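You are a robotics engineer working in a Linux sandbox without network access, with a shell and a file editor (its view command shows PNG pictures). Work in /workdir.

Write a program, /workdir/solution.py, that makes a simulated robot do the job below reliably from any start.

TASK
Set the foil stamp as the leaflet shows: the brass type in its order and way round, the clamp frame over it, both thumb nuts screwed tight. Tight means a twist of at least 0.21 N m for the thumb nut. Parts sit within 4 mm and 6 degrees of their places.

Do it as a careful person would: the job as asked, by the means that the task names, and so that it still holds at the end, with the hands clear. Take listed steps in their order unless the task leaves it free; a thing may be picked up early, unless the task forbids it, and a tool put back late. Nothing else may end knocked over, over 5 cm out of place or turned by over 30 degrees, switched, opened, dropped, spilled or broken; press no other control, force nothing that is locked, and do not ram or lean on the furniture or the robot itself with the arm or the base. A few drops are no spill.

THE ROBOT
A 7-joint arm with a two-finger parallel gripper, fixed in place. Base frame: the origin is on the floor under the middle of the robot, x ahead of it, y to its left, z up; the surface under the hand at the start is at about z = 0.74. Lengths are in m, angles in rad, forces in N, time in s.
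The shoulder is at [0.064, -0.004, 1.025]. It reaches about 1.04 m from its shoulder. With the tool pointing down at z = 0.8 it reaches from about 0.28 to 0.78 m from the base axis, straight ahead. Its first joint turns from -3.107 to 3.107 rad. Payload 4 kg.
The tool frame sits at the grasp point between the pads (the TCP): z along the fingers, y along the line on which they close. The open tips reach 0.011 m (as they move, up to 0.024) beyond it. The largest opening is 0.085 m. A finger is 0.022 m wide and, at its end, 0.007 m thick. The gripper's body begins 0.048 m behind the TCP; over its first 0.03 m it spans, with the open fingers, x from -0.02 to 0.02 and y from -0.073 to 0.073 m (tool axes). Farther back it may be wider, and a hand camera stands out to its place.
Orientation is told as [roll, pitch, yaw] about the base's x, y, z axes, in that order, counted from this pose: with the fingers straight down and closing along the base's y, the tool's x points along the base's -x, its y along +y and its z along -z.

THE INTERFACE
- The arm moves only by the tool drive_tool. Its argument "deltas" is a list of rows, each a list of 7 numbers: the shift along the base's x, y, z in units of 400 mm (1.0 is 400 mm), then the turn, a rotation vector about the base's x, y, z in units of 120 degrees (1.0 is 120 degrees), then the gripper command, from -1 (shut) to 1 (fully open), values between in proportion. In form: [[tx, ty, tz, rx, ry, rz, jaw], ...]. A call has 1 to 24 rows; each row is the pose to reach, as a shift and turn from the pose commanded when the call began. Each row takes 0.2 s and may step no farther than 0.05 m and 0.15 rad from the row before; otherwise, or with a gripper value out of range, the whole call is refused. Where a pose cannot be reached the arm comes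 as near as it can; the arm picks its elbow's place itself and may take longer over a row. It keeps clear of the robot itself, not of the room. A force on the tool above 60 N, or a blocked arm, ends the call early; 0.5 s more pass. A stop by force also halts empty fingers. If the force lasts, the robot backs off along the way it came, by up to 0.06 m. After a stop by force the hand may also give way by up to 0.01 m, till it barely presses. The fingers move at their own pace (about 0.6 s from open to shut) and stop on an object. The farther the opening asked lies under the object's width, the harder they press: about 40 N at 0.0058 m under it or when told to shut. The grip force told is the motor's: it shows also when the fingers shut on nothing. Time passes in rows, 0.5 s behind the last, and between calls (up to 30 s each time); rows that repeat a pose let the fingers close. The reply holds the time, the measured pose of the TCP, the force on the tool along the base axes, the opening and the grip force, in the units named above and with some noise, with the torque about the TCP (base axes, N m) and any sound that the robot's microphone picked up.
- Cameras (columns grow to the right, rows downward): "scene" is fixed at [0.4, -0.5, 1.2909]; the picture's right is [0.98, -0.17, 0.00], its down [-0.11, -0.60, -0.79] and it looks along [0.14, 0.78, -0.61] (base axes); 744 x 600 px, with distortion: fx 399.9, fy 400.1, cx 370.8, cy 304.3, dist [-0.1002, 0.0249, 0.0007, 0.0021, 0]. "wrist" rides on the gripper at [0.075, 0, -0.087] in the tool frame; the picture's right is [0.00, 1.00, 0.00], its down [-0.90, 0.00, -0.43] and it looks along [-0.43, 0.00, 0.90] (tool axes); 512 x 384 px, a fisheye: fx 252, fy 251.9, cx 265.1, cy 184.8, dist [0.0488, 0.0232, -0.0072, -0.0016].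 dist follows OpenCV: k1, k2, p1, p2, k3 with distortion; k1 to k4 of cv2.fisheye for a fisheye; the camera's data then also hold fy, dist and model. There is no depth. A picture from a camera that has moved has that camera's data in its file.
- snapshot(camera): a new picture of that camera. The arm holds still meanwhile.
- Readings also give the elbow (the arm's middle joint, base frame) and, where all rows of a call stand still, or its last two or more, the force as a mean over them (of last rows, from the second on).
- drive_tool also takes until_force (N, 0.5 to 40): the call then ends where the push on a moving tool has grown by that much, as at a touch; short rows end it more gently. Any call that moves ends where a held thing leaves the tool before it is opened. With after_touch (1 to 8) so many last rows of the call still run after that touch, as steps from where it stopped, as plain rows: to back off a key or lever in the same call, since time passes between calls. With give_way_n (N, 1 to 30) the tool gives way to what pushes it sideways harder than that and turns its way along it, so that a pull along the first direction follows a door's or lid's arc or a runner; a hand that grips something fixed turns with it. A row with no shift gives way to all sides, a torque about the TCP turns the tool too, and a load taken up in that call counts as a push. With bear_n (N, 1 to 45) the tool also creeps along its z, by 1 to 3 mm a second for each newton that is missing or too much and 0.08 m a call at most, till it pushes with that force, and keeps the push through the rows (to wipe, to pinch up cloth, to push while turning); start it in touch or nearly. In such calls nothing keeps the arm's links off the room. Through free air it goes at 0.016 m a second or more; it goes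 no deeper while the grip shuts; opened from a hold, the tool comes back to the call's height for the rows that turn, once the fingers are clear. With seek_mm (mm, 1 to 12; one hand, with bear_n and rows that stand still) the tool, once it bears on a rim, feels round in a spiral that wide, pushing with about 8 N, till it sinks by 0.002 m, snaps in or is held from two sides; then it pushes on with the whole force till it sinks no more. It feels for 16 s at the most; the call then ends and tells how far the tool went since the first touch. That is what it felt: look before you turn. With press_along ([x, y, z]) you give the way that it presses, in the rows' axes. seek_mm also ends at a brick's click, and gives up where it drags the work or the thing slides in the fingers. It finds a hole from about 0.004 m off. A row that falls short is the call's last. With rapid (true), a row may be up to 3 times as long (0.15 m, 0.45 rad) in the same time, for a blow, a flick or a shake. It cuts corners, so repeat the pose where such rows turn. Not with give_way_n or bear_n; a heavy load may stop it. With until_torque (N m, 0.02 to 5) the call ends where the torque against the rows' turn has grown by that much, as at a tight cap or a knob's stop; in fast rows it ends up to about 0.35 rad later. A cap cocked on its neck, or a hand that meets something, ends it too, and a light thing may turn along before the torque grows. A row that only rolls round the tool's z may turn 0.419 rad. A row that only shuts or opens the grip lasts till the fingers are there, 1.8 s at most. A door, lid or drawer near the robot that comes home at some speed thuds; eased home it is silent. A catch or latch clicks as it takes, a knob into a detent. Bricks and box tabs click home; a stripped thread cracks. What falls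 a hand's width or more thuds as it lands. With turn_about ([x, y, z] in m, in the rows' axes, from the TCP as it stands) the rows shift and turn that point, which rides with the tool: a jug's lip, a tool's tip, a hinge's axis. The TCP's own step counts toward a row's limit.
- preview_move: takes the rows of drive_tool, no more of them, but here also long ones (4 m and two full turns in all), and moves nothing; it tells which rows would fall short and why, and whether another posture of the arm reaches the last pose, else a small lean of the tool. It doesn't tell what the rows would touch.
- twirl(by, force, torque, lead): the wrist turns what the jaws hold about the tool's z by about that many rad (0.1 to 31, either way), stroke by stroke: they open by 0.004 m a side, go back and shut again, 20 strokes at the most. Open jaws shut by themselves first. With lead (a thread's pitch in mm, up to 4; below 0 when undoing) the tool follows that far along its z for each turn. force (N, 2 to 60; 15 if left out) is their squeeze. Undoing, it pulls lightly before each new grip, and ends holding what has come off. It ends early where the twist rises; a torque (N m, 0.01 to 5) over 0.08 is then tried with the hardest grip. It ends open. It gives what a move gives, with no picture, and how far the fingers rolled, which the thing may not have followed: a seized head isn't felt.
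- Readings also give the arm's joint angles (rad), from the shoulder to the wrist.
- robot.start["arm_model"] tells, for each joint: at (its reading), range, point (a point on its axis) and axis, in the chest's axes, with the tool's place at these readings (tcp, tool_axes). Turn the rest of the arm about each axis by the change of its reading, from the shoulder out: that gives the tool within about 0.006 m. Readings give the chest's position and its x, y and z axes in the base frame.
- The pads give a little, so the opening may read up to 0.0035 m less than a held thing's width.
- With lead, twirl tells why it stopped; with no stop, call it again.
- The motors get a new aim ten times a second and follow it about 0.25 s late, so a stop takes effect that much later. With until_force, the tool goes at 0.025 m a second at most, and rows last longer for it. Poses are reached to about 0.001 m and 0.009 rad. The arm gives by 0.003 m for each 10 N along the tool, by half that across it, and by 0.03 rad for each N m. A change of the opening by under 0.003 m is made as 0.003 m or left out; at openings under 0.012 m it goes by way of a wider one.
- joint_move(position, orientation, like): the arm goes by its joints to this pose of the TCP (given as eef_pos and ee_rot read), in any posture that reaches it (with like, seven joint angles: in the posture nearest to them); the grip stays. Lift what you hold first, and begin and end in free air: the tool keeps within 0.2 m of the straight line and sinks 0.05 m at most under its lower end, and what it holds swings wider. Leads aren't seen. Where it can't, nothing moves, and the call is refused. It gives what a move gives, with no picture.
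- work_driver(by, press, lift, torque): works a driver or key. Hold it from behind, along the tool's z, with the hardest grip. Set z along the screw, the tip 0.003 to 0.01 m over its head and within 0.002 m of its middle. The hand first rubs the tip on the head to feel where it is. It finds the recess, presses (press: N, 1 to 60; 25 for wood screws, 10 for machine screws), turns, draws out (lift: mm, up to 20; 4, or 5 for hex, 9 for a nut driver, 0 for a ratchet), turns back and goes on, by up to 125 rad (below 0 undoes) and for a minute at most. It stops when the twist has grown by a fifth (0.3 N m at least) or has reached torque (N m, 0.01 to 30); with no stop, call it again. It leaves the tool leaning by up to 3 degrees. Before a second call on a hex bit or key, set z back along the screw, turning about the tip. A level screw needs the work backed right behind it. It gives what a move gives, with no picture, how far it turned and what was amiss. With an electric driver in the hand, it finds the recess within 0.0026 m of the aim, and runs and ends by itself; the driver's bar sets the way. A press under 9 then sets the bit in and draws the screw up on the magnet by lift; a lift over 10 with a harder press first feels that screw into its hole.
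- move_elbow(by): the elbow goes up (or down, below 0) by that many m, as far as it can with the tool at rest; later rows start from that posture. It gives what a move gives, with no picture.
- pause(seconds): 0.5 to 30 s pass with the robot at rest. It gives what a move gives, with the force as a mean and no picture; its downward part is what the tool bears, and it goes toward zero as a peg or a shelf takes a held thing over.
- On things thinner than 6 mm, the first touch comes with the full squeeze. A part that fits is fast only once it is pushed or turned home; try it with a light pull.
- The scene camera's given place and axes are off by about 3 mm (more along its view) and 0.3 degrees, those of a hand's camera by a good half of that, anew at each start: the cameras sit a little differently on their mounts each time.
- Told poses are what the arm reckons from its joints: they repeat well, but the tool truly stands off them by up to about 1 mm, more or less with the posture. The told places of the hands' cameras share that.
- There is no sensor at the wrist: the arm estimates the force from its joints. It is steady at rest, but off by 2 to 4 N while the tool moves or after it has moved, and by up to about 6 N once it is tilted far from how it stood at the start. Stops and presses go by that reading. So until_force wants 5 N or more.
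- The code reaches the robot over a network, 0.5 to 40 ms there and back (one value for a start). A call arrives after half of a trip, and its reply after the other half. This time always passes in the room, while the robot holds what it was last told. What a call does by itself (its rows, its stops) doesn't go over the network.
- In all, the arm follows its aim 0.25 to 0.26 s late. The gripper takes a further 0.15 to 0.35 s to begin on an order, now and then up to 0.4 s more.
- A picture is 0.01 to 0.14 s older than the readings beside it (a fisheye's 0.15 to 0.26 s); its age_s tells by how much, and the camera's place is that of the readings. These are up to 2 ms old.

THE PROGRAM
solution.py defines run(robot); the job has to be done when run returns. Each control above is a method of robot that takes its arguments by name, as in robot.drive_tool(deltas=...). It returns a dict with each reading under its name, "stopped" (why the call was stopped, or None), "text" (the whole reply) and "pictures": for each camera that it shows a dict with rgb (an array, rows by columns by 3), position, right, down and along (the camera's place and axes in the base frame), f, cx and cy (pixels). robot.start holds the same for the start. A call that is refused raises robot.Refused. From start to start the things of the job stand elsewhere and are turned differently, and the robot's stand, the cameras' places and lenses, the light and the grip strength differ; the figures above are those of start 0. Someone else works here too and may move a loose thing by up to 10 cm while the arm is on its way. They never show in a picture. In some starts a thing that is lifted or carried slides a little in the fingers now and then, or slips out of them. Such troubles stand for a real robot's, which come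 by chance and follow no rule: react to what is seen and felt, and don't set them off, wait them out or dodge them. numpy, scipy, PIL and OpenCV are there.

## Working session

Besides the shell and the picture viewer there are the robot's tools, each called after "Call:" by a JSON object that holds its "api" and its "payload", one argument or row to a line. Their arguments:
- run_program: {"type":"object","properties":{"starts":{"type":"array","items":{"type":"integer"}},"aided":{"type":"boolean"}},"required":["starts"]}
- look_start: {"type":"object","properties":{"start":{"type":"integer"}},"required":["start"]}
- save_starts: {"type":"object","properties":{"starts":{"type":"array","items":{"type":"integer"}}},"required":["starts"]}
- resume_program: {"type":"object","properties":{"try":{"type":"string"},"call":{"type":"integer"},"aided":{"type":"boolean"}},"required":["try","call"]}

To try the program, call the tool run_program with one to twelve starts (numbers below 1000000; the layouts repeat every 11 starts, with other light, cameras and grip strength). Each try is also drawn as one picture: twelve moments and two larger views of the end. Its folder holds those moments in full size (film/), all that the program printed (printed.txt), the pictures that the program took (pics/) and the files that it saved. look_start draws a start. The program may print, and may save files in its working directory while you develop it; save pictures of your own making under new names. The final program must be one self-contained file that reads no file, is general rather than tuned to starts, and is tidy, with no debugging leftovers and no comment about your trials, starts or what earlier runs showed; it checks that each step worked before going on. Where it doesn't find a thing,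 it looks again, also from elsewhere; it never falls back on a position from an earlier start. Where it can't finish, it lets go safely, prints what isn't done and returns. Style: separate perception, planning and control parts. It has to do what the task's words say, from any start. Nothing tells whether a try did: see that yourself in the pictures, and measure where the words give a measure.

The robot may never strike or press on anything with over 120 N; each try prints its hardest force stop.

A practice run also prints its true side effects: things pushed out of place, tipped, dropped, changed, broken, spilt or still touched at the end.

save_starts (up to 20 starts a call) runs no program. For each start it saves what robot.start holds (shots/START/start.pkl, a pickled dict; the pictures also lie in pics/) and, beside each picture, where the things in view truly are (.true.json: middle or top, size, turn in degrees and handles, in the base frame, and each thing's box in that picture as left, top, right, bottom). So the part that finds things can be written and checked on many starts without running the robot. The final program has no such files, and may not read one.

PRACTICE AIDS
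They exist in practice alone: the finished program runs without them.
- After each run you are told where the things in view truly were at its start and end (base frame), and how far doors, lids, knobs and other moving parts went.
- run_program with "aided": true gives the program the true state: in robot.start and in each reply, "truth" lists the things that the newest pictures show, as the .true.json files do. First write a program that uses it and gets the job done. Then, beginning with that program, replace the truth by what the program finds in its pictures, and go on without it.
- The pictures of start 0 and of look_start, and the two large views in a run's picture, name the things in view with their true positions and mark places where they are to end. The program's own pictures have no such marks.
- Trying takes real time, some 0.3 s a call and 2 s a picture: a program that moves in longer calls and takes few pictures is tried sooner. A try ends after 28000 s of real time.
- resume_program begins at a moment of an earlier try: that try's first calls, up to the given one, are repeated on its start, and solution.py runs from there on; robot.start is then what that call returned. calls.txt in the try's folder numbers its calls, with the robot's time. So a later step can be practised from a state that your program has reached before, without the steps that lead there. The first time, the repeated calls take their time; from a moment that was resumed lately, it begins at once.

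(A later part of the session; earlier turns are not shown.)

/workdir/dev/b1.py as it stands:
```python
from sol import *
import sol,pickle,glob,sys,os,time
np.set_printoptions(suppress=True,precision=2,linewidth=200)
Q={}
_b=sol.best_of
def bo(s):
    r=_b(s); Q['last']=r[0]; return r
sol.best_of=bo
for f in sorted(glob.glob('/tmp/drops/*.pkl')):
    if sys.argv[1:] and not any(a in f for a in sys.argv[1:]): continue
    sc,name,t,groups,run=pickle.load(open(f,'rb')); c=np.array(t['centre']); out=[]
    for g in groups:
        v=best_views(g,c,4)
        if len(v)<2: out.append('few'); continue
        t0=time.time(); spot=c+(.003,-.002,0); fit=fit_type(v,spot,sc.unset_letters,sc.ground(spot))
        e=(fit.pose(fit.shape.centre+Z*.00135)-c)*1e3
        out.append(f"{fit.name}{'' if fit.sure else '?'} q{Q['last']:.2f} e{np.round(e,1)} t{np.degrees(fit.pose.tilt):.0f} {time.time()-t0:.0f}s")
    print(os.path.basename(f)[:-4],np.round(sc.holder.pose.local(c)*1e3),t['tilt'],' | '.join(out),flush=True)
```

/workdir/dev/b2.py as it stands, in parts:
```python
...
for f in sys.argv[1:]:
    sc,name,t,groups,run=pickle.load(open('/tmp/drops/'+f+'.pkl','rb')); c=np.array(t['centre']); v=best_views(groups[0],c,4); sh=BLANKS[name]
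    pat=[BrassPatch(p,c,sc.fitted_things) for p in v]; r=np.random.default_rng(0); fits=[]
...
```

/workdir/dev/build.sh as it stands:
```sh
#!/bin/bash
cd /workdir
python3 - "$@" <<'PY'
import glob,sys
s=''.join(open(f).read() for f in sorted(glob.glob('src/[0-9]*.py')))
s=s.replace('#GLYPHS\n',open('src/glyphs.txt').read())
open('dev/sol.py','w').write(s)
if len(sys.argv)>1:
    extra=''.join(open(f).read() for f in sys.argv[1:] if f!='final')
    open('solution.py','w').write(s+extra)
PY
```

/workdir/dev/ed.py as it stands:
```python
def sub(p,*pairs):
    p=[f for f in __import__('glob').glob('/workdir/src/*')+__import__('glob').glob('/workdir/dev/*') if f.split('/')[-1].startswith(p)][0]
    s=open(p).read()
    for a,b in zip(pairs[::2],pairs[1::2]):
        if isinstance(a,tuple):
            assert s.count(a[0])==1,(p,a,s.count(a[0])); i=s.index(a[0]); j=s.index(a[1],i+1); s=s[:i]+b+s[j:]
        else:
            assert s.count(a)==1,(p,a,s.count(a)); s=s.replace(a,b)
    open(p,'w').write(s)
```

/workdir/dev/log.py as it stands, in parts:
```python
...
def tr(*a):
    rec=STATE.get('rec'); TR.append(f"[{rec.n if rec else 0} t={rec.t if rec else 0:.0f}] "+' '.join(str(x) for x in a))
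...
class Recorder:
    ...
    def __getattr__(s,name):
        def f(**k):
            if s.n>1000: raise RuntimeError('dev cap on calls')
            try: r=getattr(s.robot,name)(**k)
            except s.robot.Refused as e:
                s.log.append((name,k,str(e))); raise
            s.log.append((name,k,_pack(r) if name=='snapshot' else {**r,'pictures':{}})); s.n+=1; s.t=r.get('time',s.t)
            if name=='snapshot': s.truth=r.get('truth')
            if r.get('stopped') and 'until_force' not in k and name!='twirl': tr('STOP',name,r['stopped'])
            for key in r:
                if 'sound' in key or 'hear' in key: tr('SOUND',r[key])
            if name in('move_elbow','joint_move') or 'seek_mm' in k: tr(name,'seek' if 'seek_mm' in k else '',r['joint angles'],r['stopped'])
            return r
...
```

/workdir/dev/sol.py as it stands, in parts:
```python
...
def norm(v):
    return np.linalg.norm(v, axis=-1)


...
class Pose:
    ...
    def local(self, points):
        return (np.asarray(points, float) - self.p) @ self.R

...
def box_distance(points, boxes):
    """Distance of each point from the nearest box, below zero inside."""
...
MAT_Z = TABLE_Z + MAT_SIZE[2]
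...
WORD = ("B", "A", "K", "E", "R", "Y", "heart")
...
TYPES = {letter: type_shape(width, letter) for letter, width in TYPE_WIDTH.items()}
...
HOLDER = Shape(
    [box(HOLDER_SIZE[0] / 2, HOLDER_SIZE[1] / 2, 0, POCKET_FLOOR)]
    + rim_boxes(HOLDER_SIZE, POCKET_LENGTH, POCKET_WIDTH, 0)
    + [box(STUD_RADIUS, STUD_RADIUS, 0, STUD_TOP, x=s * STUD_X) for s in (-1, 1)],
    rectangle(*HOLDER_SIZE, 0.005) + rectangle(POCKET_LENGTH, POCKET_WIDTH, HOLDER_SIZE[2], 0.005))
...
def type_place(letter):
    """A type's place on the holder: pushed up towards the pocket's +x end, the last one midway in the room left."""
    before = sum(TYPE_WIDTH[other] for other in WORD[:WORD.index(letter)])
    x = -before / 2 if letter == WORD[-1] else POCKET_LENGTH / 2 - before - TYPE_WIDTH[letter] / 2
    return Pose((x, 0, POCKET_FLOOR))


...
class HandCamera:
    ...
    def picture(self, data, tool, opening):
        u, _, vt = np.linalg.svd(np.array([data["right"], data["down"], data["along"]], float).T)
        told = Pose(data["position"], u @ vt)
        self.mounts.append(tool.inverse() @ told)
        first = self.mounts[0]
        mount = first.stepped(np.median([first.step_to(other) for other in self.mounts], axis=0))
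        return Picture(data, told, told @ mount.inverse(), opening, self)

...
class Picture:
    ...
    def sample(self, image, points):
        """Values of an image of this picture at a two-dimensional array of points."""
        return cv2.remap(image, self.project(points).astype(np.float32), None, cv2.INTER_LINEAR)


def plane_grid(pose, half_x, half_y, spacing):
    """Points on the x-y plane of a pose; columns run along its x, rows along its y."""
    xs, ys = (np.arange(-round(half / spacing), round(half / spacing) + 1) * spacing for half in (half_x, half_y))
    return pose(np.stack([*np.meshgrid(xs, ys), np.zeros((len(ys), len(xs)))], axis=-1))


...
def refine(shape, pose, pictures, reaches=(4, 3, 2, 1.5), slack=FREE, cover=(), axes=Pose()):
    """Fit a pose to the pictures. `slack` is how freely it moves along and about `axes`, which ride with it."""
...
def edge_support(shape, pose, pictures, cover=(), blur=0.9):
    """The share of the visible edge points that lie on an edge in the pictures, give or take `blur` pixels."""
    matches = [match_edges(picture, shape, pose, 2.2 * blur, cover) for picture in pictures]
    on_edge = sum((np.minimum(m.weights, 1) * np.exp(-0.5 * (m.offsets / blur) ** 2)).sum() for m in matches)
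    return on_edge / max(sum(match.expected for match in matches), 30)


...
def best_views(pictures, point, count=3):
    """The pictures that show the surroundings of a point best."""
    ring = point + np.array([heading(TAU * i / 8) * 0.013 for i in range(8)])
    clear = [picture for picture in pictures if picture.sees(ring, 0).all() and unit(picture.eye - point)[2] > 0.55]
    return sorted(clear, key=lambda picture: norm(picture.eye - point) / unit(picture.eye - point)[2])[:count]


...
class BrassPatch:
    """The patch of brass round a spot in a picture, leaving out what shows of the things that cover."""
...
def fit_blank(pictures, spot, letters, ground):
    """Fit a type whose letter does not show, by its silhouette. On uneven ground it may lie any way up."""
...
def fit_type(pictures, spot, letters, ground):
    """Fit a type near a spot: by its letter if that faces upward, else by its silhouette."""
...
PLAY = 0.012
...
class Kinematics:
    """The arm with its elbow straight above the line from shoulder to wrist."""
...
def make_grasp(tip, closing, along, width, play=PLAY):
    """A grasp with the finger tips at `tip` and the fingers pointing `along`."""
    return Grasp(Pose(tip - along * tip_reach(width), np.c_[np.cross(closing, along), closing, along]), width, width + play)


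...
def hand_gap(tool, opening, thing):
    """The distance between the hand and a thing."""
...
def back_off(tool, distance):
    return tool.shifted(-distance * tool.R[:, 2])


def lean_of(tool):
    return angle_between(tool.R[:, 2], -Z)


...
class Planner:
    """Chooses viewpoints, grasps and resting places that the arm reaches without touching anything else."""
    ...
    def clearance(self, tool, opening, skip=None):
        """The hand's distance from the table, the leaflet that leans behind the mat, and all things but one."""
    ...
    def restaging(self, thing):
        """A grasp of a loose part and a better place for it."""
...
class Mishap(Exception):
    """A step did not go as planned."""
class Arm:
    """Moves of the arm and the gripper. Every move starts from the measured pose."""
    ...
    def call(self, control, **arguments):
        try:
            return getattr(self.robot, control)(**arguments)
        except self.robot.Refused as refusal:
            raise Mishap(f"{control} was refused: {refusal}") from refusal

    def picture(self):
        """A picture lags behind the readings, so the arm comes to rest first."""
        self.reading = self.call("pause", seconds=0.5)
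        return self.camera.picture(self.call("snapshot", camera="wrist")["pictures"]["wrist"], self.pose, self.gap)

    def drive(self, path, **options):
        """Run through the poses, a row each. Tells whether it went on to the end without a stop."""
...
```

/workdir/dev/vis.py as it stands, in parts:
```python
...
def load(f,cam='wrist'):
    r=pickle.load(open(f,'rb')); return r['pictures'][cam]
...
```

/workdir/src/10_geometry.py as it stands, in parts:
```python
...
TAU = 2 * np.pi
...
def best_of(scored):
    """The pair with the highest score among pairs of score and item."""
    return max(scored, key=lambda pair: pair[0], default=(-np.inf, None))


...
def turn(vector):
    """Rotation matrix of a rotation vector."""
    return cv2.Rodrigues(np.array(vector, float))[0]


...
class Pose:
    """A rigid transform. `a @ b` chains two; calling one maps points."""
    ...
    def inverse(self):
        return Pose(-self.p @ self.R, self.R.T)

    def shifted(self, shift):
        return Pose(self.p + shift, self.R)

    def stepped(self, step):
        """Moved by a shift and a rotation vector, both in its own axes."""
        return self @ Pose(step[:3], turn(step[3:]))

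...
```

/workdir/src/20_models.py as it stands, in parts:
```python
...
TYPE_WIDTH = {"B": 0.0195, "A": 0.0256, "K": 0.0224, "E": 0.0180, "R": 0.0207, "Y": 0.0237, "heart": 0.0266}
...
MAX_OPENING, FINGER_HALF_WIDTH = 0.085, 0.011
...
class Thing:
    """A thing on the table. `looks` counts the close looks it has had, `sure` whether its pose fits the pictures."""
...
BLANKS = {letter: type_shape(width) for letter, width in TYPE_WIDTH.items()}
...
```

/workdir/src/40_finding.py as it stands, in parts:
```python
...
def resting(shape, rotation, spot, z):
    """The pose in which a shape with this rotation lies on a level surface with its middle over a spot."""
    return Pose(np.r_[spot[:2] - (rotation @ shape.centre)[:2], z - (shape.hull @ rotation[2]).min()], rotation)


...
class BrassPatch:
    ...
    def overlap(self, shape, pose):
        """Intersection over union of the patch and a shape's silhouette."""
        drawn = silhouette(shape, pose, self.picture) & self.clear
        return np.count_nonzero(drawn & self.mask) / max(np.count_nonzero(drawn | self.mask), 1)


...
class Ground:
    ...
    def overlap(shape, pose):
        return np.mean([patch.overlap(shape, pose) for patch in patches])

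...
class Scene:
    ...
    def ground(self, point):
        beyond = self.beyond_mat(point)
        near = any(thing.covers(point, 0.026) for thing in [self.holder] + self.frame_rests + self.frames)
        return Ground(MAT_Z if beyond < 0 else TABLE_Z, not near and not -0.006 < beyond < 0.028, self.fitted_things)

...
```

View /tmp/n1.png

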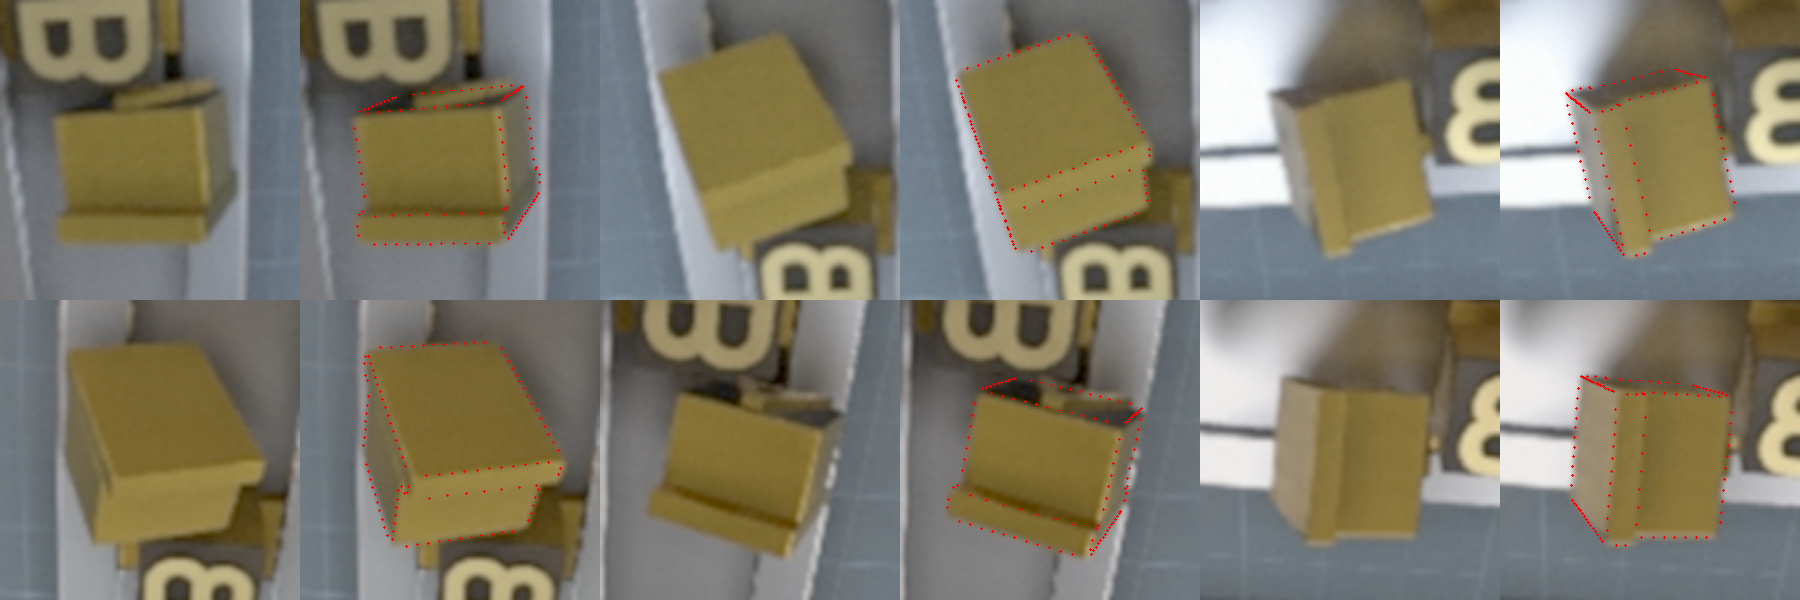

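```bash
cd /workdir && cat > /tmp/e17.py <<'E'
import sys; sys.path.insert(0,'/workdir/dev')
from ed import sub
sub('40_',('    def fit(shape, start):\n        pose = refine(shape, start, pictures, (6, 4, 3, 2, 2))','    quality, (shape, pose) = best_of(fit(shape, rough)'),'''    def climb(pose):
        """Random steps, ever smaller, each kept if the silhouette then fits better."""
        best = overlap(middling, pose), pose
        for size in np.geomspace(0.004, 0.001, 60):
            pose = best[1] @ Pose(middling.centre).stepped(random.normal(0, [size] * 3 + [60 * size] * 3)) @ Pose(-middling.centre)
            best = best_of([best, (overlap(middling, pose), pose)])
        return best[1]

    def fit(shape, start):
        pose = refine(shape, start, pictures, (6, 4, 3, 2, 2))
        return overlap(shape, pose) * edge_support(shape, pose, pictures), (shape, pose)

    shapes = [BLANKS[letter] for letter in sorted(letters, key=TYPE_WIDTH.get)]
    middling, random = shapes[len(shapes) // 2], np.random.default_rng(0)
    starts = [resting(middling, turn(Z * TAU * i / 30) @ turn(lie), middle, ground.z)
              for i in range(30) for lies in TYPE_LIES for lie in lies[::2]]
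    if not ground.even:
        starts += [Pose(middle - R @ middling.centre, R) for R in Rotation.random(800, random).as_matrix()]
    starts.sort(key=lambda start: -overlap(middling, start))
    fits = [fit(middling, start) for start in starts[:12]]
    for start in starts[:60]:
        if best_of(fits)[0] < 0.55:
            fits.append(fit(random.choice(shapes), climb(start)))
    _, (_, rough) = best_of(fits)
''')
E
cp src/40_finding.py /tmp/40_before17.py; python3 /tmp/e17.py && dev/build.sh && ./py dev/b1.py 219 220_A 145 214_A 216_A 212_A
```

```text
020_start145_heart [-72.   4.  27.] 73 brass q0.65 e[-0.7 -0.4  0.8] t73 2s | brass q0.61 e[-0.7 -0.2  0.5] t73 1s | brass q0.69 e[-0.9 -0.3  0.7] t72 2s
022_start212_A [-5.  2. 22.] 106 brass q0.69 e[ 0.9 -0.2  0.7] t106 5s
022_start214_A [ 27. -18.  27.] 106 brass q0.70 e[-1.7  1.2  1. ] t105 6s
022_start216_A [18.  1. 22.] 106 brass q0.61 e[ 0.3 -0.9  0.1] t108 3s
022_start219_A [ 46. -10.  25.] 107 brass q0.65 e[ 0.5 -0.5  0.4] t108 4s | brass? q0.37 e[2.1 3.9 2. ] t59 6s | brass? q0.36 e[-0.3  2.1 -1.7] t145 6s
022_start220_A [ 44. -11.  26.] 104 brass q0.65 e[-0.5 -0.6  0. ] t104 5s | brass? q0.37 e[-0.5  3.1  0.5] t75 6s | brass? q0.36 e[-2.5  2.1 -5.2] t139 6s
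```

```bash
cd /workdir && cat > dev/b3.py <<'E'
from sol import *
import sol,pickle,sys,vis,time
np.set_printoptions(suppress=True,precision=2,linewidth=200)
for f in sys.argv[1:]:
    sc,name,t,groups,run=pickle.load(open('/tmp/drops/'+f+'.pkl','rb')); c=np.array(t['centre']); sh=BLANKS[name]; spot=c+(.003,-.002,0)
    q=fit_blank(best_views(groups[0],c,4),spot,sc.unset_letters,sc.ground(spot)).pose
    for g in groups:
        v=best_views(g,c,4); pat=[BrassPatch(p,spot,sc.fitted_things) for p in v]
        around = np.vstack([plane_grid(Pose((*spot[:2], MAT_Z + z)), 0.03, 0.03, 0.002) for z in np.arange(-0.02, 0.07, 0.002)])
        inside = np.prod([patch.picture.sample(patch.mask, around) for patch in pat], axis=0); middle = np.average(around, (0, 1), inside + 1e-9)
        t0=time.time(); o=[b.overlap(sh,q) for b in pat]; dt=time.time()-t0
        t0=time.time(); refine(sh,q,v,(6,4,3,2,2)); dt2=time.time()-t0
        print(f,len(v),'middle',(middle-q(sh.centre))*1e3,'ov',np.array(o),'sup',round(edge_support(sh,q,v),2),'mid-shape',np.array([b.overlap(BLANKS['Y'],q) for b in pat]),dt,dt2)
E
./py dev/b3.py 022_start219_A 022_start220_A
```

```text
022_start219_A 3 middle [ -2.     2.03 -10.8 ] ov [0.93 0.9  0.67] sup 0.78 mid-shape [0.94 0.87 0.64] 0.0007264614105224609 0.02942681312561035
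022_start219_A 3 middle [ -0.64   4.1  -10.35] ov [0.9  0.93 0.72] sup 0.69 mid-shape [0.9  0.94 0.69] 0.0007128715515136719 0.02754354476928711
022_start219_A 3 middle [ -1.72   1.63 -10.65] ov [0.93 0.78 0.71] sup 0.71 mid-shape [0.91 0.74 0.68] 0.0005855560302734375 0.02922534942626953
022_start220_A 3 middle [-1.57  2.92 -9.25] ov [0.92 0.92 0.69] sup 0.77 mid-shape [0.91 0.92 0.67] 0.0011441707611083984 0.02972269058227539
022_start220_A 3 middle [ -0.42   3.83 -11.78] ov [0.95 0.91 0.66] sup 0.75 mid-shape [0.92 0.85 0.63] 0.0006444454193115234 0.029258251190185547
022_start220_A 3 middle [-1.76  1.54 -9.95] ov [0.93 0.91 0.65] sup 0.69 mid-shape [0.92 0.89 0.62] 0.0007586479187011719 0.030017375946044922
```

```bash
cd /workdir && cat > /tmp/e18.py <<'E'
import sys; sys.path.insert(0,'/workdir/dev')
from ed import sub
sub('40_',('def fit_blank(','def fit_type('),'''class BlankFit:
    """Fits a type whose letter does not show, by its silhouette in close pictures and by its edges."""

    def __init__(self, pictures, spot, ground):
        self.pictures, self.ground, self.random = pictures, ground, np.random.default_rng(0)
        self.patches = [BrassPatch(picture, spot, ground.fitted) for picture in pictures]
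        around = np.vstack([plane_grid(Pose((*spot[:2], ground.z + z)), 0.03, 0.03, 0.002)
                            for z in np.arange(-0.02, 0.07, 0.002)])
        inside = np.prod([patch.picture.sample(patch.mask, around) for patch in self.patches], axis=0)
        self.middle = np.average(around, (0, 1), inside + 1e-9)

    def overlap(self, shape, pose):
        return np.mean([patch.overlap(shape, pose) for patch in self.patches])

    def starts(self, shape):
        """Poses to begin with, the best first. On uneven ground the type may lie any way up."""
        poses = [resting(shape, turn(Z * TAU * i / 30) @ turn(lie), self.middle, self.ground.z)
                 for i in range(30) for lies in TYPE_LIES for lie in lies[::2]]
        if not self.ground.even:
            poses += [Pose(self.middle + Z * self.random.uniform(0, 0.012) - R @ shape.centre, R)
                      for R in Rotation.random(3000, self.random).as_matrix()]
        return sorted(poses, key=lambda pose: -self.overlap(shape, pose))

    def climb(self, shape, pose):
        """Random steps, ever smaller, each kept if the silhouette then fits better."""
        best, centre = (self.overlap(shape, pose), pose), Pose(shape.centre)
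        for size in np.geomspace(0.003, 0.001, 60):
            pose = (best[1] @ centre).stepped(self.random.normal(0, [size] * 3 + [60 * size] * 3)) @ centre.inverse()
            best = best_of([best, (self.overlap(shape, pose), pose)])
        return best[1]

    def fit(self, shape, start):
        pose = refine(shape, start, self.pictures, (6, 4, 3, 2, 2))
        return self.overlap(shape, pose) * edge_support(shape, pose, self.pictures), (shape, pose)

    def best(self, letters):
        shapes = [BLANKS[letter] for letter in sorted(letters, key=TYPE_WIDTH.get)]
        middling = shapes[len(shapes) // 2]
        starts = self.starts(middling)
        fits = [self.fit(middling, start) for start in starts[:12]]
        for start in starts[:80]:
            if best_of(fits)[0] < 0.55:
                fits.append(self.fit(self.random.choice(shapes), self.climb(middling, start)))
        _, (_, rough) = best_of(fits)
        quality, (shape, pose) = best_of(self.fit(shape, rough) for shape in shapes)
        return Thing("brass", shape, pose, quality > 0.45 and pose.tilt > 0.5)


''','return fit_blank(pictures, spot, letters, ground)','return BlankFit(pictures, spot, ground).best(letters)')
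E
python3 /tmp/e18.py && dev/build.sh && ./py dev/b1.py
```

```text
020_start133_heart [-53.  54.  12.] 0 heart q1.82 e[ 0.6 -0.8  0.2] t0 0s
020_start145_heart [-72.   4.  27.] 73 brass q0.65 e[-0.7 -0.4  0.8] t73 3s | brass q0.61 e[-0.7 -0.2  0.5] t73 3s | brass q0.69 e[-0.9 -0.3  0.7] t72 2s
022_start211_A [ 57. -67.  12.] 180 brass q0.84 e[-0.6 -0.1 -0.3] t180 3s | brass q0.85 e[-0.4 -0.3 -0.1] t180 3s | brass q0.81 e[-0.5  0.1 -0.5] t180 2s
022_start211_K [ 90. -15.  25.] 0 K q1.77 e[ 0.5 -0.5  0.7] t0 1s | K q1.80 e[ 0.4 -0.8  0.5] t1 1s
022_start212_A [-5.  2. 22.] 106 brass q0.69 e[ 0.9 -0.2  0.7] t106 8s
022_start212_K [131.  55.  14.] 106 brass q0.76 e[ 0.2 -0.5  0.8] t106 1s | brass q0.73 e[ 0.2 -0.6  0.7] t106 1s | brass q0.77 e[ 0.  -0.7  1.4] t105 1s
022_start213_E [-45. -24.  25.] 0 E q1.86 e[-0.5 -0.3  0.4] t0 1s | E q1.88 e[-0.6 -0.3  0.7] t1 1s
022_start214_A [ 27. -18.  27.] 106 brass q0.70 e[-1.7  1.2  1. ] t105 3s
022_start214_K [ 15. -66.  12.] 180 brass q0.75 e[-0.9  0.4  0.6] t179 2s | brass q0.76 e[-1.1  0.1  0.6] t179 2s | brass q0.75 e[-1.1  0.4  0.5] t179 3s
022_start215_A [63.  1. 43.] 0 A q1.70 e[ 0.2 -0.7  1.1] t1 1s | brass? q0.29 e[ 0.7 -1.2  2.4] t14 9s | A q1.71 e[ 0.1 -0.5  1. ] t0 1s
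022_start216_A [18.  1. 22.] 106 brass q0.61 e[ 0.3 -0.9  0.1] t108 8s
022_start216_K [98. -7. 25.] 0 K q1.79 e[ 0.4 -1.3  0.7] t1 1s | K q1.72 e[ 0.7 -1.3  0.6] t0 1s | K q1.75 e[ 0.7 -1.5  0.5] t1 1s
022_start217_A [ 31. -52.  12.] 180 brass q0.74 e[ 0.4  0.8 -0.4] t180 3s | brass q0.78 e[ 0.1  0.9 -0.5] t180 3s | brass q0.72 e[ 0.2  0.7 -0.3] t180 4s
022_start217_K [99. 22. 25.] 0 K q1.80 e[0.  0.2 0.4] t0 1s | K q1.76 e[-0.   0.3  0.3] t0 1s | K q1.76 e[0.  0.2 0.6] t0 1s
022_start218_A [-3. -0. 20.] 180 brass q0.77 e[-0.1  0.  -0. ] t179 3s
022_start218_K [181. -12.  14.] 106 brass q0.68 e[-0.3 -0.3  0.3] t106 1s
022_start219_A [ 46. -10.  25.] 107 brass q0.65 e[ 0.5 -0.5  0.4] t108 9s | brass? q0.42 e[ 0.5  0.5 -0.1] t139 9s | brass? q0.39 e[-1.3  2.2 -4.8] t143 9s
022_start220_A [ 44. -11.  26.] 104 brass? q0.42 e[0.8 1.6 3.9] t72 9s | brass? q0.43 e[0.3 5.  3.5] t60 8s | brass q0.60 e[-0.7 -0.5  0.5] t104 8s
022_start220_K [90. 69. 11.] 90 brass q0.68 e[-1.8 -1.   3.9] t84 1s | brass q0.69 e[-0.9 -0.4  0.3] t89 1s | brass q0.81 e[-1.  -0.2  0.4] t89 1s
```

```bash
cd /workdir && cat > /tmp/e19.py <<'E'
import sys; sys.path.insert(0,'/workdir/dev')
from ed import sub
sub('40_',('    def climb(self, shape, pose):','    def fit(self, shape, start):'),'''    def variants(self, shape, pose):
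        """A type is nearly a cube, so a fit may be out by quarter turns. The likeliest of those, each nudged about."""
        centre, nudges = Pose(shape.centre), self.random.normal(0, [0.002] * 3 + [0.12] * 3, (30, 6))
        turned = [pose @ centre @ Pose(R=R) for R in Rotation.create_group("O").as_matrix()]
        best = [best_of((self.overlap(shape, one), one) for one in (way.stepped(nudge) @ centre.inverse() for nudge in nudges))
                for way in turned]
        return [one for _, one in sorted(best, key=lambda pair: -pair[0])[:12]]

''',
('        starts = self.starts(middling)','        _, (_, rough) = best_of(fits)'),'''        fits = [self.fit(middling, start) for start in self.starts(middling)[:12 if self.ground.even else 48]]
        untried = list(fits)
        for _ in range(10):
            if best_of(fits)[0] < 0.55:
                untried.sort(key=lambda fit: fit[0])
                _, (_, pose) = untried.pop()
                more = [self.fit(self.random.choice(shapes), start) for start in self.variants(middling, pose)]
                fits, untried = fits + more, untried + more
''')
E
cp src/40_finding.py /tmp/40_before19.py; python3 /tmp/e19.py && dev/build.sh && ./py dev/b1.py 219 220_A 145 214_A 216_A 212_A
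```

```text
020_start145_heart [-72.   4.  27.] 73 brass q0.65 e[-0.7 -0.4  0.8] t73 4s | brass q0.61 e[-0.7 -0.2  0.5] t73 4s | brass q0.69 e[-0.9 -0.3  0.7] t72 4s
022_start212_A [-5.  2. 22.] 106 brass q0.69 e[ 0.9 -0.2  0.7] t106 10s
022_start214_A [ 27. -18.  27.] 106 brass q0.70 e[-1.7  1.2  1. ] t105 5s
022_start216_A [18.  1. 22.] 106 brass q0.61 e[ 0.3 -0.9  0.1] t108 7s
022_start219_A [ 46. -10.  25.] 107 brass q0.65 e[ 0.5 -0.5  0.4] t108 5s | brass q0.62 e[ 0.5 -0.6  0.4] t107 7s | brass q0.58 e[ 0.5 -0.6  0.3] t107 12s
022_start220_A [ 44. -11.  26.] 104 brass q0.65 e[-0.5 -0.6  0. ] t104 7s | brass q0.65 e[-0.5 -0.5  0.3] t104 7s | brass q0.60 e[-0.7 -0.5  0.5] t104 7s
```

```bash
cd /workdir && cat > dev/b4.py <<'E'
from sol import *
import sol,pickle,glob,sys,os,time
np.set_printoptions(suppress=True,precision=2,linewidth=200)
for f in sorted(glob.glob('/tmp/drops/*.pkl')):
    if sys.argv[1:] and not any(a in f for a in sys.argv[1:]): continue
    sc,name,t,groups,run=pickle.load(open(f,'rb')); c=np.array(t['centre']); cf=f+'.fit'
    if os.path.exists(cf): n,k,p,R=pickle.load(open(cf,'rb'))
    else:
        fit=fit_type(best_views(groups[0],c,4),c,sc.unset_letters,sc.ground(c)); n=fit.name; k=n if n in WORD else next(l for l in WORD if BLANKS[l] is fit.shape); p,R=fit.pose.p,fit.pose.R; pickle.dump((n,k,p,R),open(cf,'wb'))
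    th=Thing(n,(TYPES if n in WORD else BLANKS)[k],Pose(p,R),True); sc.loose=[x for x in sc.loose if x.name=='frame']+[th]
    start=pickle.load(open(run+'/log.pkl','rb'))[0][2]; pl=Planner(Kinematics(start),groups[0][0].camera,sc); t0=time.time(); plan=pl.restaging(th)
    print(os.path.basename(f)[:-4],np.round(sc.holder.pose.local(c)*1e3),t['tilt'],'yaw',round(np.degrees(th.pose.yaw-sc.holder.pose.yaw)),plan and f"lean {np.degrees(lean_of(th.pose@plan[0].hold)):.0f} play {(plan[0].opening-plan[0].width)*1e3:.0f} clear {pl.clearance(th.pose@plan[0].hold,plan[0].opening,th)*1e3:.1f} rest tilt {np.degrees(plan[1].tilt):.0f}",f'{time.time()-t0:.0f}s',flush=True)
E
./py dev/b4.py
```

```text
020_start133_heart [-53.  54.  12.] 0 yaw 6 lean 0 play 12 clear 8.9 rest tilt 0 2s
020_start145_heart [-72.   4.  27.] 73 yaw -15 lean 29 play 12 clear 3.5 rest tilt 8 2s
022_start211_A [ 57. -67.  12.] 180 yaw 112 lean 18 play 12 clear 3.2 rest tilt 121 1s
022_start211_K [ 90. -15.  25.] 0 yaw -4 lean 27 play 12 clear 2.1 rest tilt 0 2s
022_start212_A [-5.  2. 22.] 106 yaw 174 lean 2 play 12 clear 6.0 rest tilt 104 1s
022_start212_K [131.  55.  14.] 106 yaw 253 lean 16 play 12 clear 3.9 rest tilt 104 2s
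022_start213_E [-45. -24.  25.] 0 yaw -28 lean 0 play 12 clear 9.7 rest tilt 0 2s
022_start214_A [ 27. -18.  27.] 106 yaw 108 lean 42 play 12 clear 9.4 rest tilt 17 1s
022_start214_K [ 15. -66.  12.] 180 yaw 116 lean 18 play 12 clear 3.3 rest tilt 121 1s
022_start215_A [63.  1. 43.] 0 yaw -16 lean 1 play 12 clear 11.5 rest tilt 0 2s
022_start216_A [18.  1. 22.] 106 yaw 179 lean 0 play 12 clear 7.0 rest tilt 104 1s
022_start216_K [98. -7. 25.] 0 yaw 39 None 1s
022_start217_A [ 31. -52.  12.] 180 yaw 15 lean 9 play 12 clear 5.1 rest tilt 121 1s
022_start217_K [99. 22. 25.] 0 yaw -62 lean 36 play 12 clear 2.8 rest tilt 0 1s
022_start218_A [-3. -0. 20.] 180 yaw 132 lean 18 play 12 clear 3.8 rest tilt 121 1s
022_start218_K [181. -12.  14.] 106 yaw 33 lean 34 play 12 clear 4.4 rest tilt 17 1s
022_start219_A [ 46. -10.  25.] 107 yaw 75 lean 24 play 12 clear 2.7 rest tilt 104 1s
022_start220_A [ 44. -11.  26.] 104 yaw 241 lean 22 play 12 clear 3.9 rest tilt 104 1s
022_start220_K [90. 69. 11.] 90 yaw -52 lean 21 play 12 clear 8.9 rest tilt 17 1s
```

```bash
cd /workdir && cat > dev/b5.py <<'E'
from sol import *
import sol,pickle,sys,time
sc,name,t,groups,run=pickle.load(open('/tmp/drops/022_start216_K.pkl','rb')); start=pickle.load(open(run+'/log.pkl','rb'))[0][2]; pl=Planner(Kinematics(start),groups[0][0].camera,sc)
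sc.fitted=[Thing(l,TYPES[l],type_place(l)) for l in WORD[:4]]; fr=[x for x in sc.loose if x.name=='frame']
r=np.random.default_rng(0); n=0; bad=[]; t0=time.time()
while n<40:
    lie=[Z*0,Z*0,Y*np.pi/2,X*np.radians(104),X*np.pi][r.integers(5)]; spot=np.array([r.uniform(-.02,.135),r.uniform(-.028,.028),0])
    th=Thing('brass',BLANKS['R'],sc.holder.pose@resting(BLANKS['R'],turn(Z*r.uniform(0,TAU))@turn(lie),spot,.013),True); sc.loose=fr+[th]
    pts=th.pose(th.shape.hull)
    if min(box_distance(o.pose.local(pts),o.shape.boxes).min() for o in sc.fitted_things)<.0005 or box_distance(sc.holder.pose.local(pts),HOLDER.boxes[-2:]).min()<.002 or abs(spot[0]-.12)<.014 and abs(spot[1])<.014: continue
    n+=1
    if pl.restaging(th) is None: bad.append((np.round(spot[:2]*1e3).tolist(),round(np.degrees(norm(lie)))))
print(len(bad),bad,(time.time()-t0)/n)
E
./py dev/b5.py; cat > /tmp/e20.py <<'E'
import sys; sys.path.insert(0,'/workdir/dev')
from ed import sub
sub('50_',('    for side, (closing, way, width, raises), lean, depth in','    return grasps\n\n\ndef all_grasps'),'''    holds = [(depth, aside, PLAY - 0.8 * abs(aside)) for depth in (0.005, 0.002, -0.001) for aside in (0, -0.005, 0.005)]
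    for side, (closing, way, width, raises), lean, (depth, aside, play) in itertools.product(
            (1, -1), axes, np.radians(range(-180, 180, 9)), holds):
        along = turn(side * closing * lean) @ way
        for raised in raises:
            tip = shape.centre + along * depth + np.cross(closing, along) * aside + Z * raised
            grasp = make_grasp(tip, side * closing, along, width, play)
            if all(hand_gap(back_off(grasp.hold, back), width + 0.004, thing) > 0.0012 for back in (0, 0.01, 0.02)):
                grasps.append((depth - abs(aside), grasp))
                break
''')
E
cp src/50_planning.py /tmp/50_before20.py; python3 /tmp/e20.py && dev/build.sh && ./py dev/b5.py && ./py dev/b4.py
```

```text
14 [([103.0, -15.0], 180), ([-18.0, 14.0], 180), ([116.0, -23.0], 180), ([95.0, 20.0], 90), ([46.0, 27.0], 104), ([122.0, 18.0], 180), ([96.0, -23.0], 104), ([109.0, -18.0], 180), ([116.0, 25.0], 180), ([-15.0, -24.0], 180), ([104.0, -21.0], 180), ([101.0, -13.0], 90), ([134.0, 20.0], 180), ([104.0, 19.0], 180)] 0.8976371109485626
9 [([103.0, -15.0], 180), ([-18.0, 14.0], 180), ([116.0, -23.0], 180), ([122.0, 18.0], 180), ([109.0, -18.0], 180), ([116.0, 25.0], 180), ([104.0, -21.0], 180), ([101.0, -13.0], 90), ([134.0, 20.0], 180)] 2.309743267297745
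020_start133_heart [-53.  54.  12.] 0 yaw 6 lean 0 play 12 clear 8.9 rest tilt 0 5s
020_start145_heart [-72.   4.  27.] 73 yaw -15 lean 29 play 12 clear 3.5 rest tilt 8 4s
022_start211_A [ 57. -67.  12.] 180 yaw 112 lean 18 play 12 clear 3.2 rest tilt 121 4s
022_start211_K [ 90. -15.  25.] 0 yaw -4 lean 0 play 8 clear 5.2 rest tilt 0 5s
022_start212_A [-5.  2. 22.] 106 yaw 174 lean 2 play 12 clear 6.0 rest tilt 104 2s
022_start212_K [131.  55.  14.] 106 yaw 253 lean 43 play 8 clear 2.0 rest tilt 17 4s
022_start213_E [-45. -24.  25.] 0 yaw -28 lean 0 play 12 clear 9.7 rest tilt 0 7s
022_start214_A [ 27. -18.  27.] 106 yaw 108 lean 42 play 12 clear 9.4 rest tilt 17 3s
022_start214_K [ 15. -66.  12.] 180 yaw 116 lean 18 play 12 clear 3.3 rest tilt 121 1s
022_start215_A [63.  1. 43.] 0 yaw -16 lean 1 play 12 clear 11.5 rest tilt 0 6s
022_start216_A [18.  1. 22.] 106 yaw 179 lean 0 play 12 clear 7.0 rest tilt 104 3s
022_start216_K [98. -7. 25.] 0 yaw 39 None 2s
022_start217_A [ 31. -52.  12.] 180 yaw 15 lean 9 play 12 clear 5.1 rest tilt 121 1s
022_start217_K [99. 22. 25.] 0 yaw -62 lean 0 play 8 clear 1.9 rest tilt 0 2s
022_start218_A [-3. -0. 20.] 180 yaw 132 lean 18 play 12 clear 3.8 rest tilt 121 1s
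022_start218_K [181. -12.  14.] 106 yaw 33 lean 34 play 12 clear 4.4 rest tilt 17 2s
022_start219_A [ 46. -10.  25.] 107 yaw 75 lean 24 play 12 clear 2.7 rest tilt 104 2s
022_start220_A [ 44. -11.  26.] 104 yaw 241 lean 22 play 12 clear 3.9 rest tilt 104 2s
022_start220_K [90. 69. 11.] 90 yaw -52 lean 21 play 12 clear 8.9 rest tilt 17 4s
```

```bash
cd /workdir && cp /tmp/50_before20.py src/50_planning.py && dev/build.sh && grep -h "STOP drive_tool" runs/0{19,20,21,25,26}_*/trace.txt -B2 | grep -v "^--" | cut -c1-70 | awk '/STOP/{print prev " || " $0} {prev=$0}' | sed 's/drive_tool stopped//; s/the held.*//' | cut -c1-130 | head -50
```

```text
[170 t=244] pick E True lean 0 gap 0.024 grip 22.6 q[0.681, 1.049, -0. || [171 t=245] STOP  in row 5: 
[302 t=422] pick Y True lean 0 gap 0.024 grip 23.1 q[0.78, 0.866, 0.32 || [303 t=424] STOP  in row 10: 
[200 t=286] pick E True lean 0 gap 0.0245 grip 0.3 q[0.59, 0.941, -0.0 || [201 t=287] STOP  in row 2: 
[420 t=568] pick nut True lean 0 gap 0.0276 grip 0.1 q[-0.147, 0.634,  || [421 t=568] STOP  in row 1: 
[257 t=356] pick Y True lean 18 gap 0.024 grip 23.9 q[0.517, 1.227, -0 || [258 t=357] STOP  in row 3: 
[259 t=362] pick Y True lean 18 gap 0.0241 grip 31.0 q[0.456, 1.077, - || [260 t=363] STOP  in row 8: 
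[281 t=392] pick Y True lean 0 gap 0.0241 grip 30.4 q[0.543, 1.272, -0 || [282 t=395] STOP  in row 8: 
[167 t=252] pick K True lean 18 gap 0.0225 grip 29.5 q[-0.246, 1.204,  || [168 t=255] STOP  in row 12: 
[203 t=296] pick E True lean 0 gap 0.024 grip 38.8 q[0.618, 0.939, 0.0 || [204 t=299] STOP  in row 10: 
[167 t=244] pick K True lean 0 gap 0.0239 grip 33.4 q[-0.609, 0.901, - || [168 t=246] STOP  in row 8: 
[123 t=187] pick A True lean 0 gap 0.0239 grip 28.8 q[-0.234, 1.21, -0 || [124 t=189] STOP  in row 8: 
[497 t=703] look_in_hand nut d[0.3 0.1 0.0]r[0.0 -0.0 -0.0] sup 0.78 e || [498 t=705] STOP  in row 3: 
[220 t=301] pick R True lean 0 gap 0.0241 grip 41.3 q[-0.15, 0.916, 0. || [221 t=304] STOP  in row 16: 
[242 t=336] pick R True lean 0 gap 0.0241 grip 40.3 q[-0.176, 0.869, - || [243 t=340] STOP  in row 16: 
[418 t=587] pick nut True lean 0 gap 0.0281 grip 36.6 q[-0.515, 0.894, || [419 t=589] STOP  in row 5: 
[50 t=623] pick frame True lean 0 gap 0.048 grip 36.0 q[0.124, 0.723,  || [51 t=624] STOP  in row 4: 
```

```bash
cd /workdir && cat > dev/chaos2.py <<'E'

# ---- development only: let go of held parts while lining up over the holder, to exercise the recovery ----
MOST_MISHAPS=10
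_settle=Arm.settle
def _chaos(a,target,back,**o):
    j=STATE.get('job')
    if 'rng' not in STATE:
        STATE['rng']=r=np.random.default_rng(int(a.robot.start['pictures']['wrist']['cx']*1000)+int(a.robot.start['pictures']['wrist']['f']*10))
        STATE['todo']=[WORD[r.integers(7)],'frame','nut']
    r=STATE['rng']; n=j.held.thing.name
    if n in STATE['todo']:
        STATE['todo'].remove(n); f=r.choice([0,.3,.6,1]); up=r.uniform(0,.003)
        a.drive([target.shifted(back*f+Z*up)]*3)
        wide=2*(j.held.width+.008)/MAX_OPENING-1
        a.reading=a.call('drive_tool',deltas=[[0,0,0,0,0,0,wide]]*2+[[0,0,0,0,0,0,wide]]); a.drive([a.pose]*2)
        tr('CHAOS drop',n,f,a.gap)
        raise Mishap('chaos')
    return _settle(a,target,back,**o)
Arm.settle=_chaos
E
sed -i 's/s.n>1000/s.n>1200/' dev/log.py; dev/build.sh final dev/log.py dev/chaos2.py
```

```text
(no output)
```

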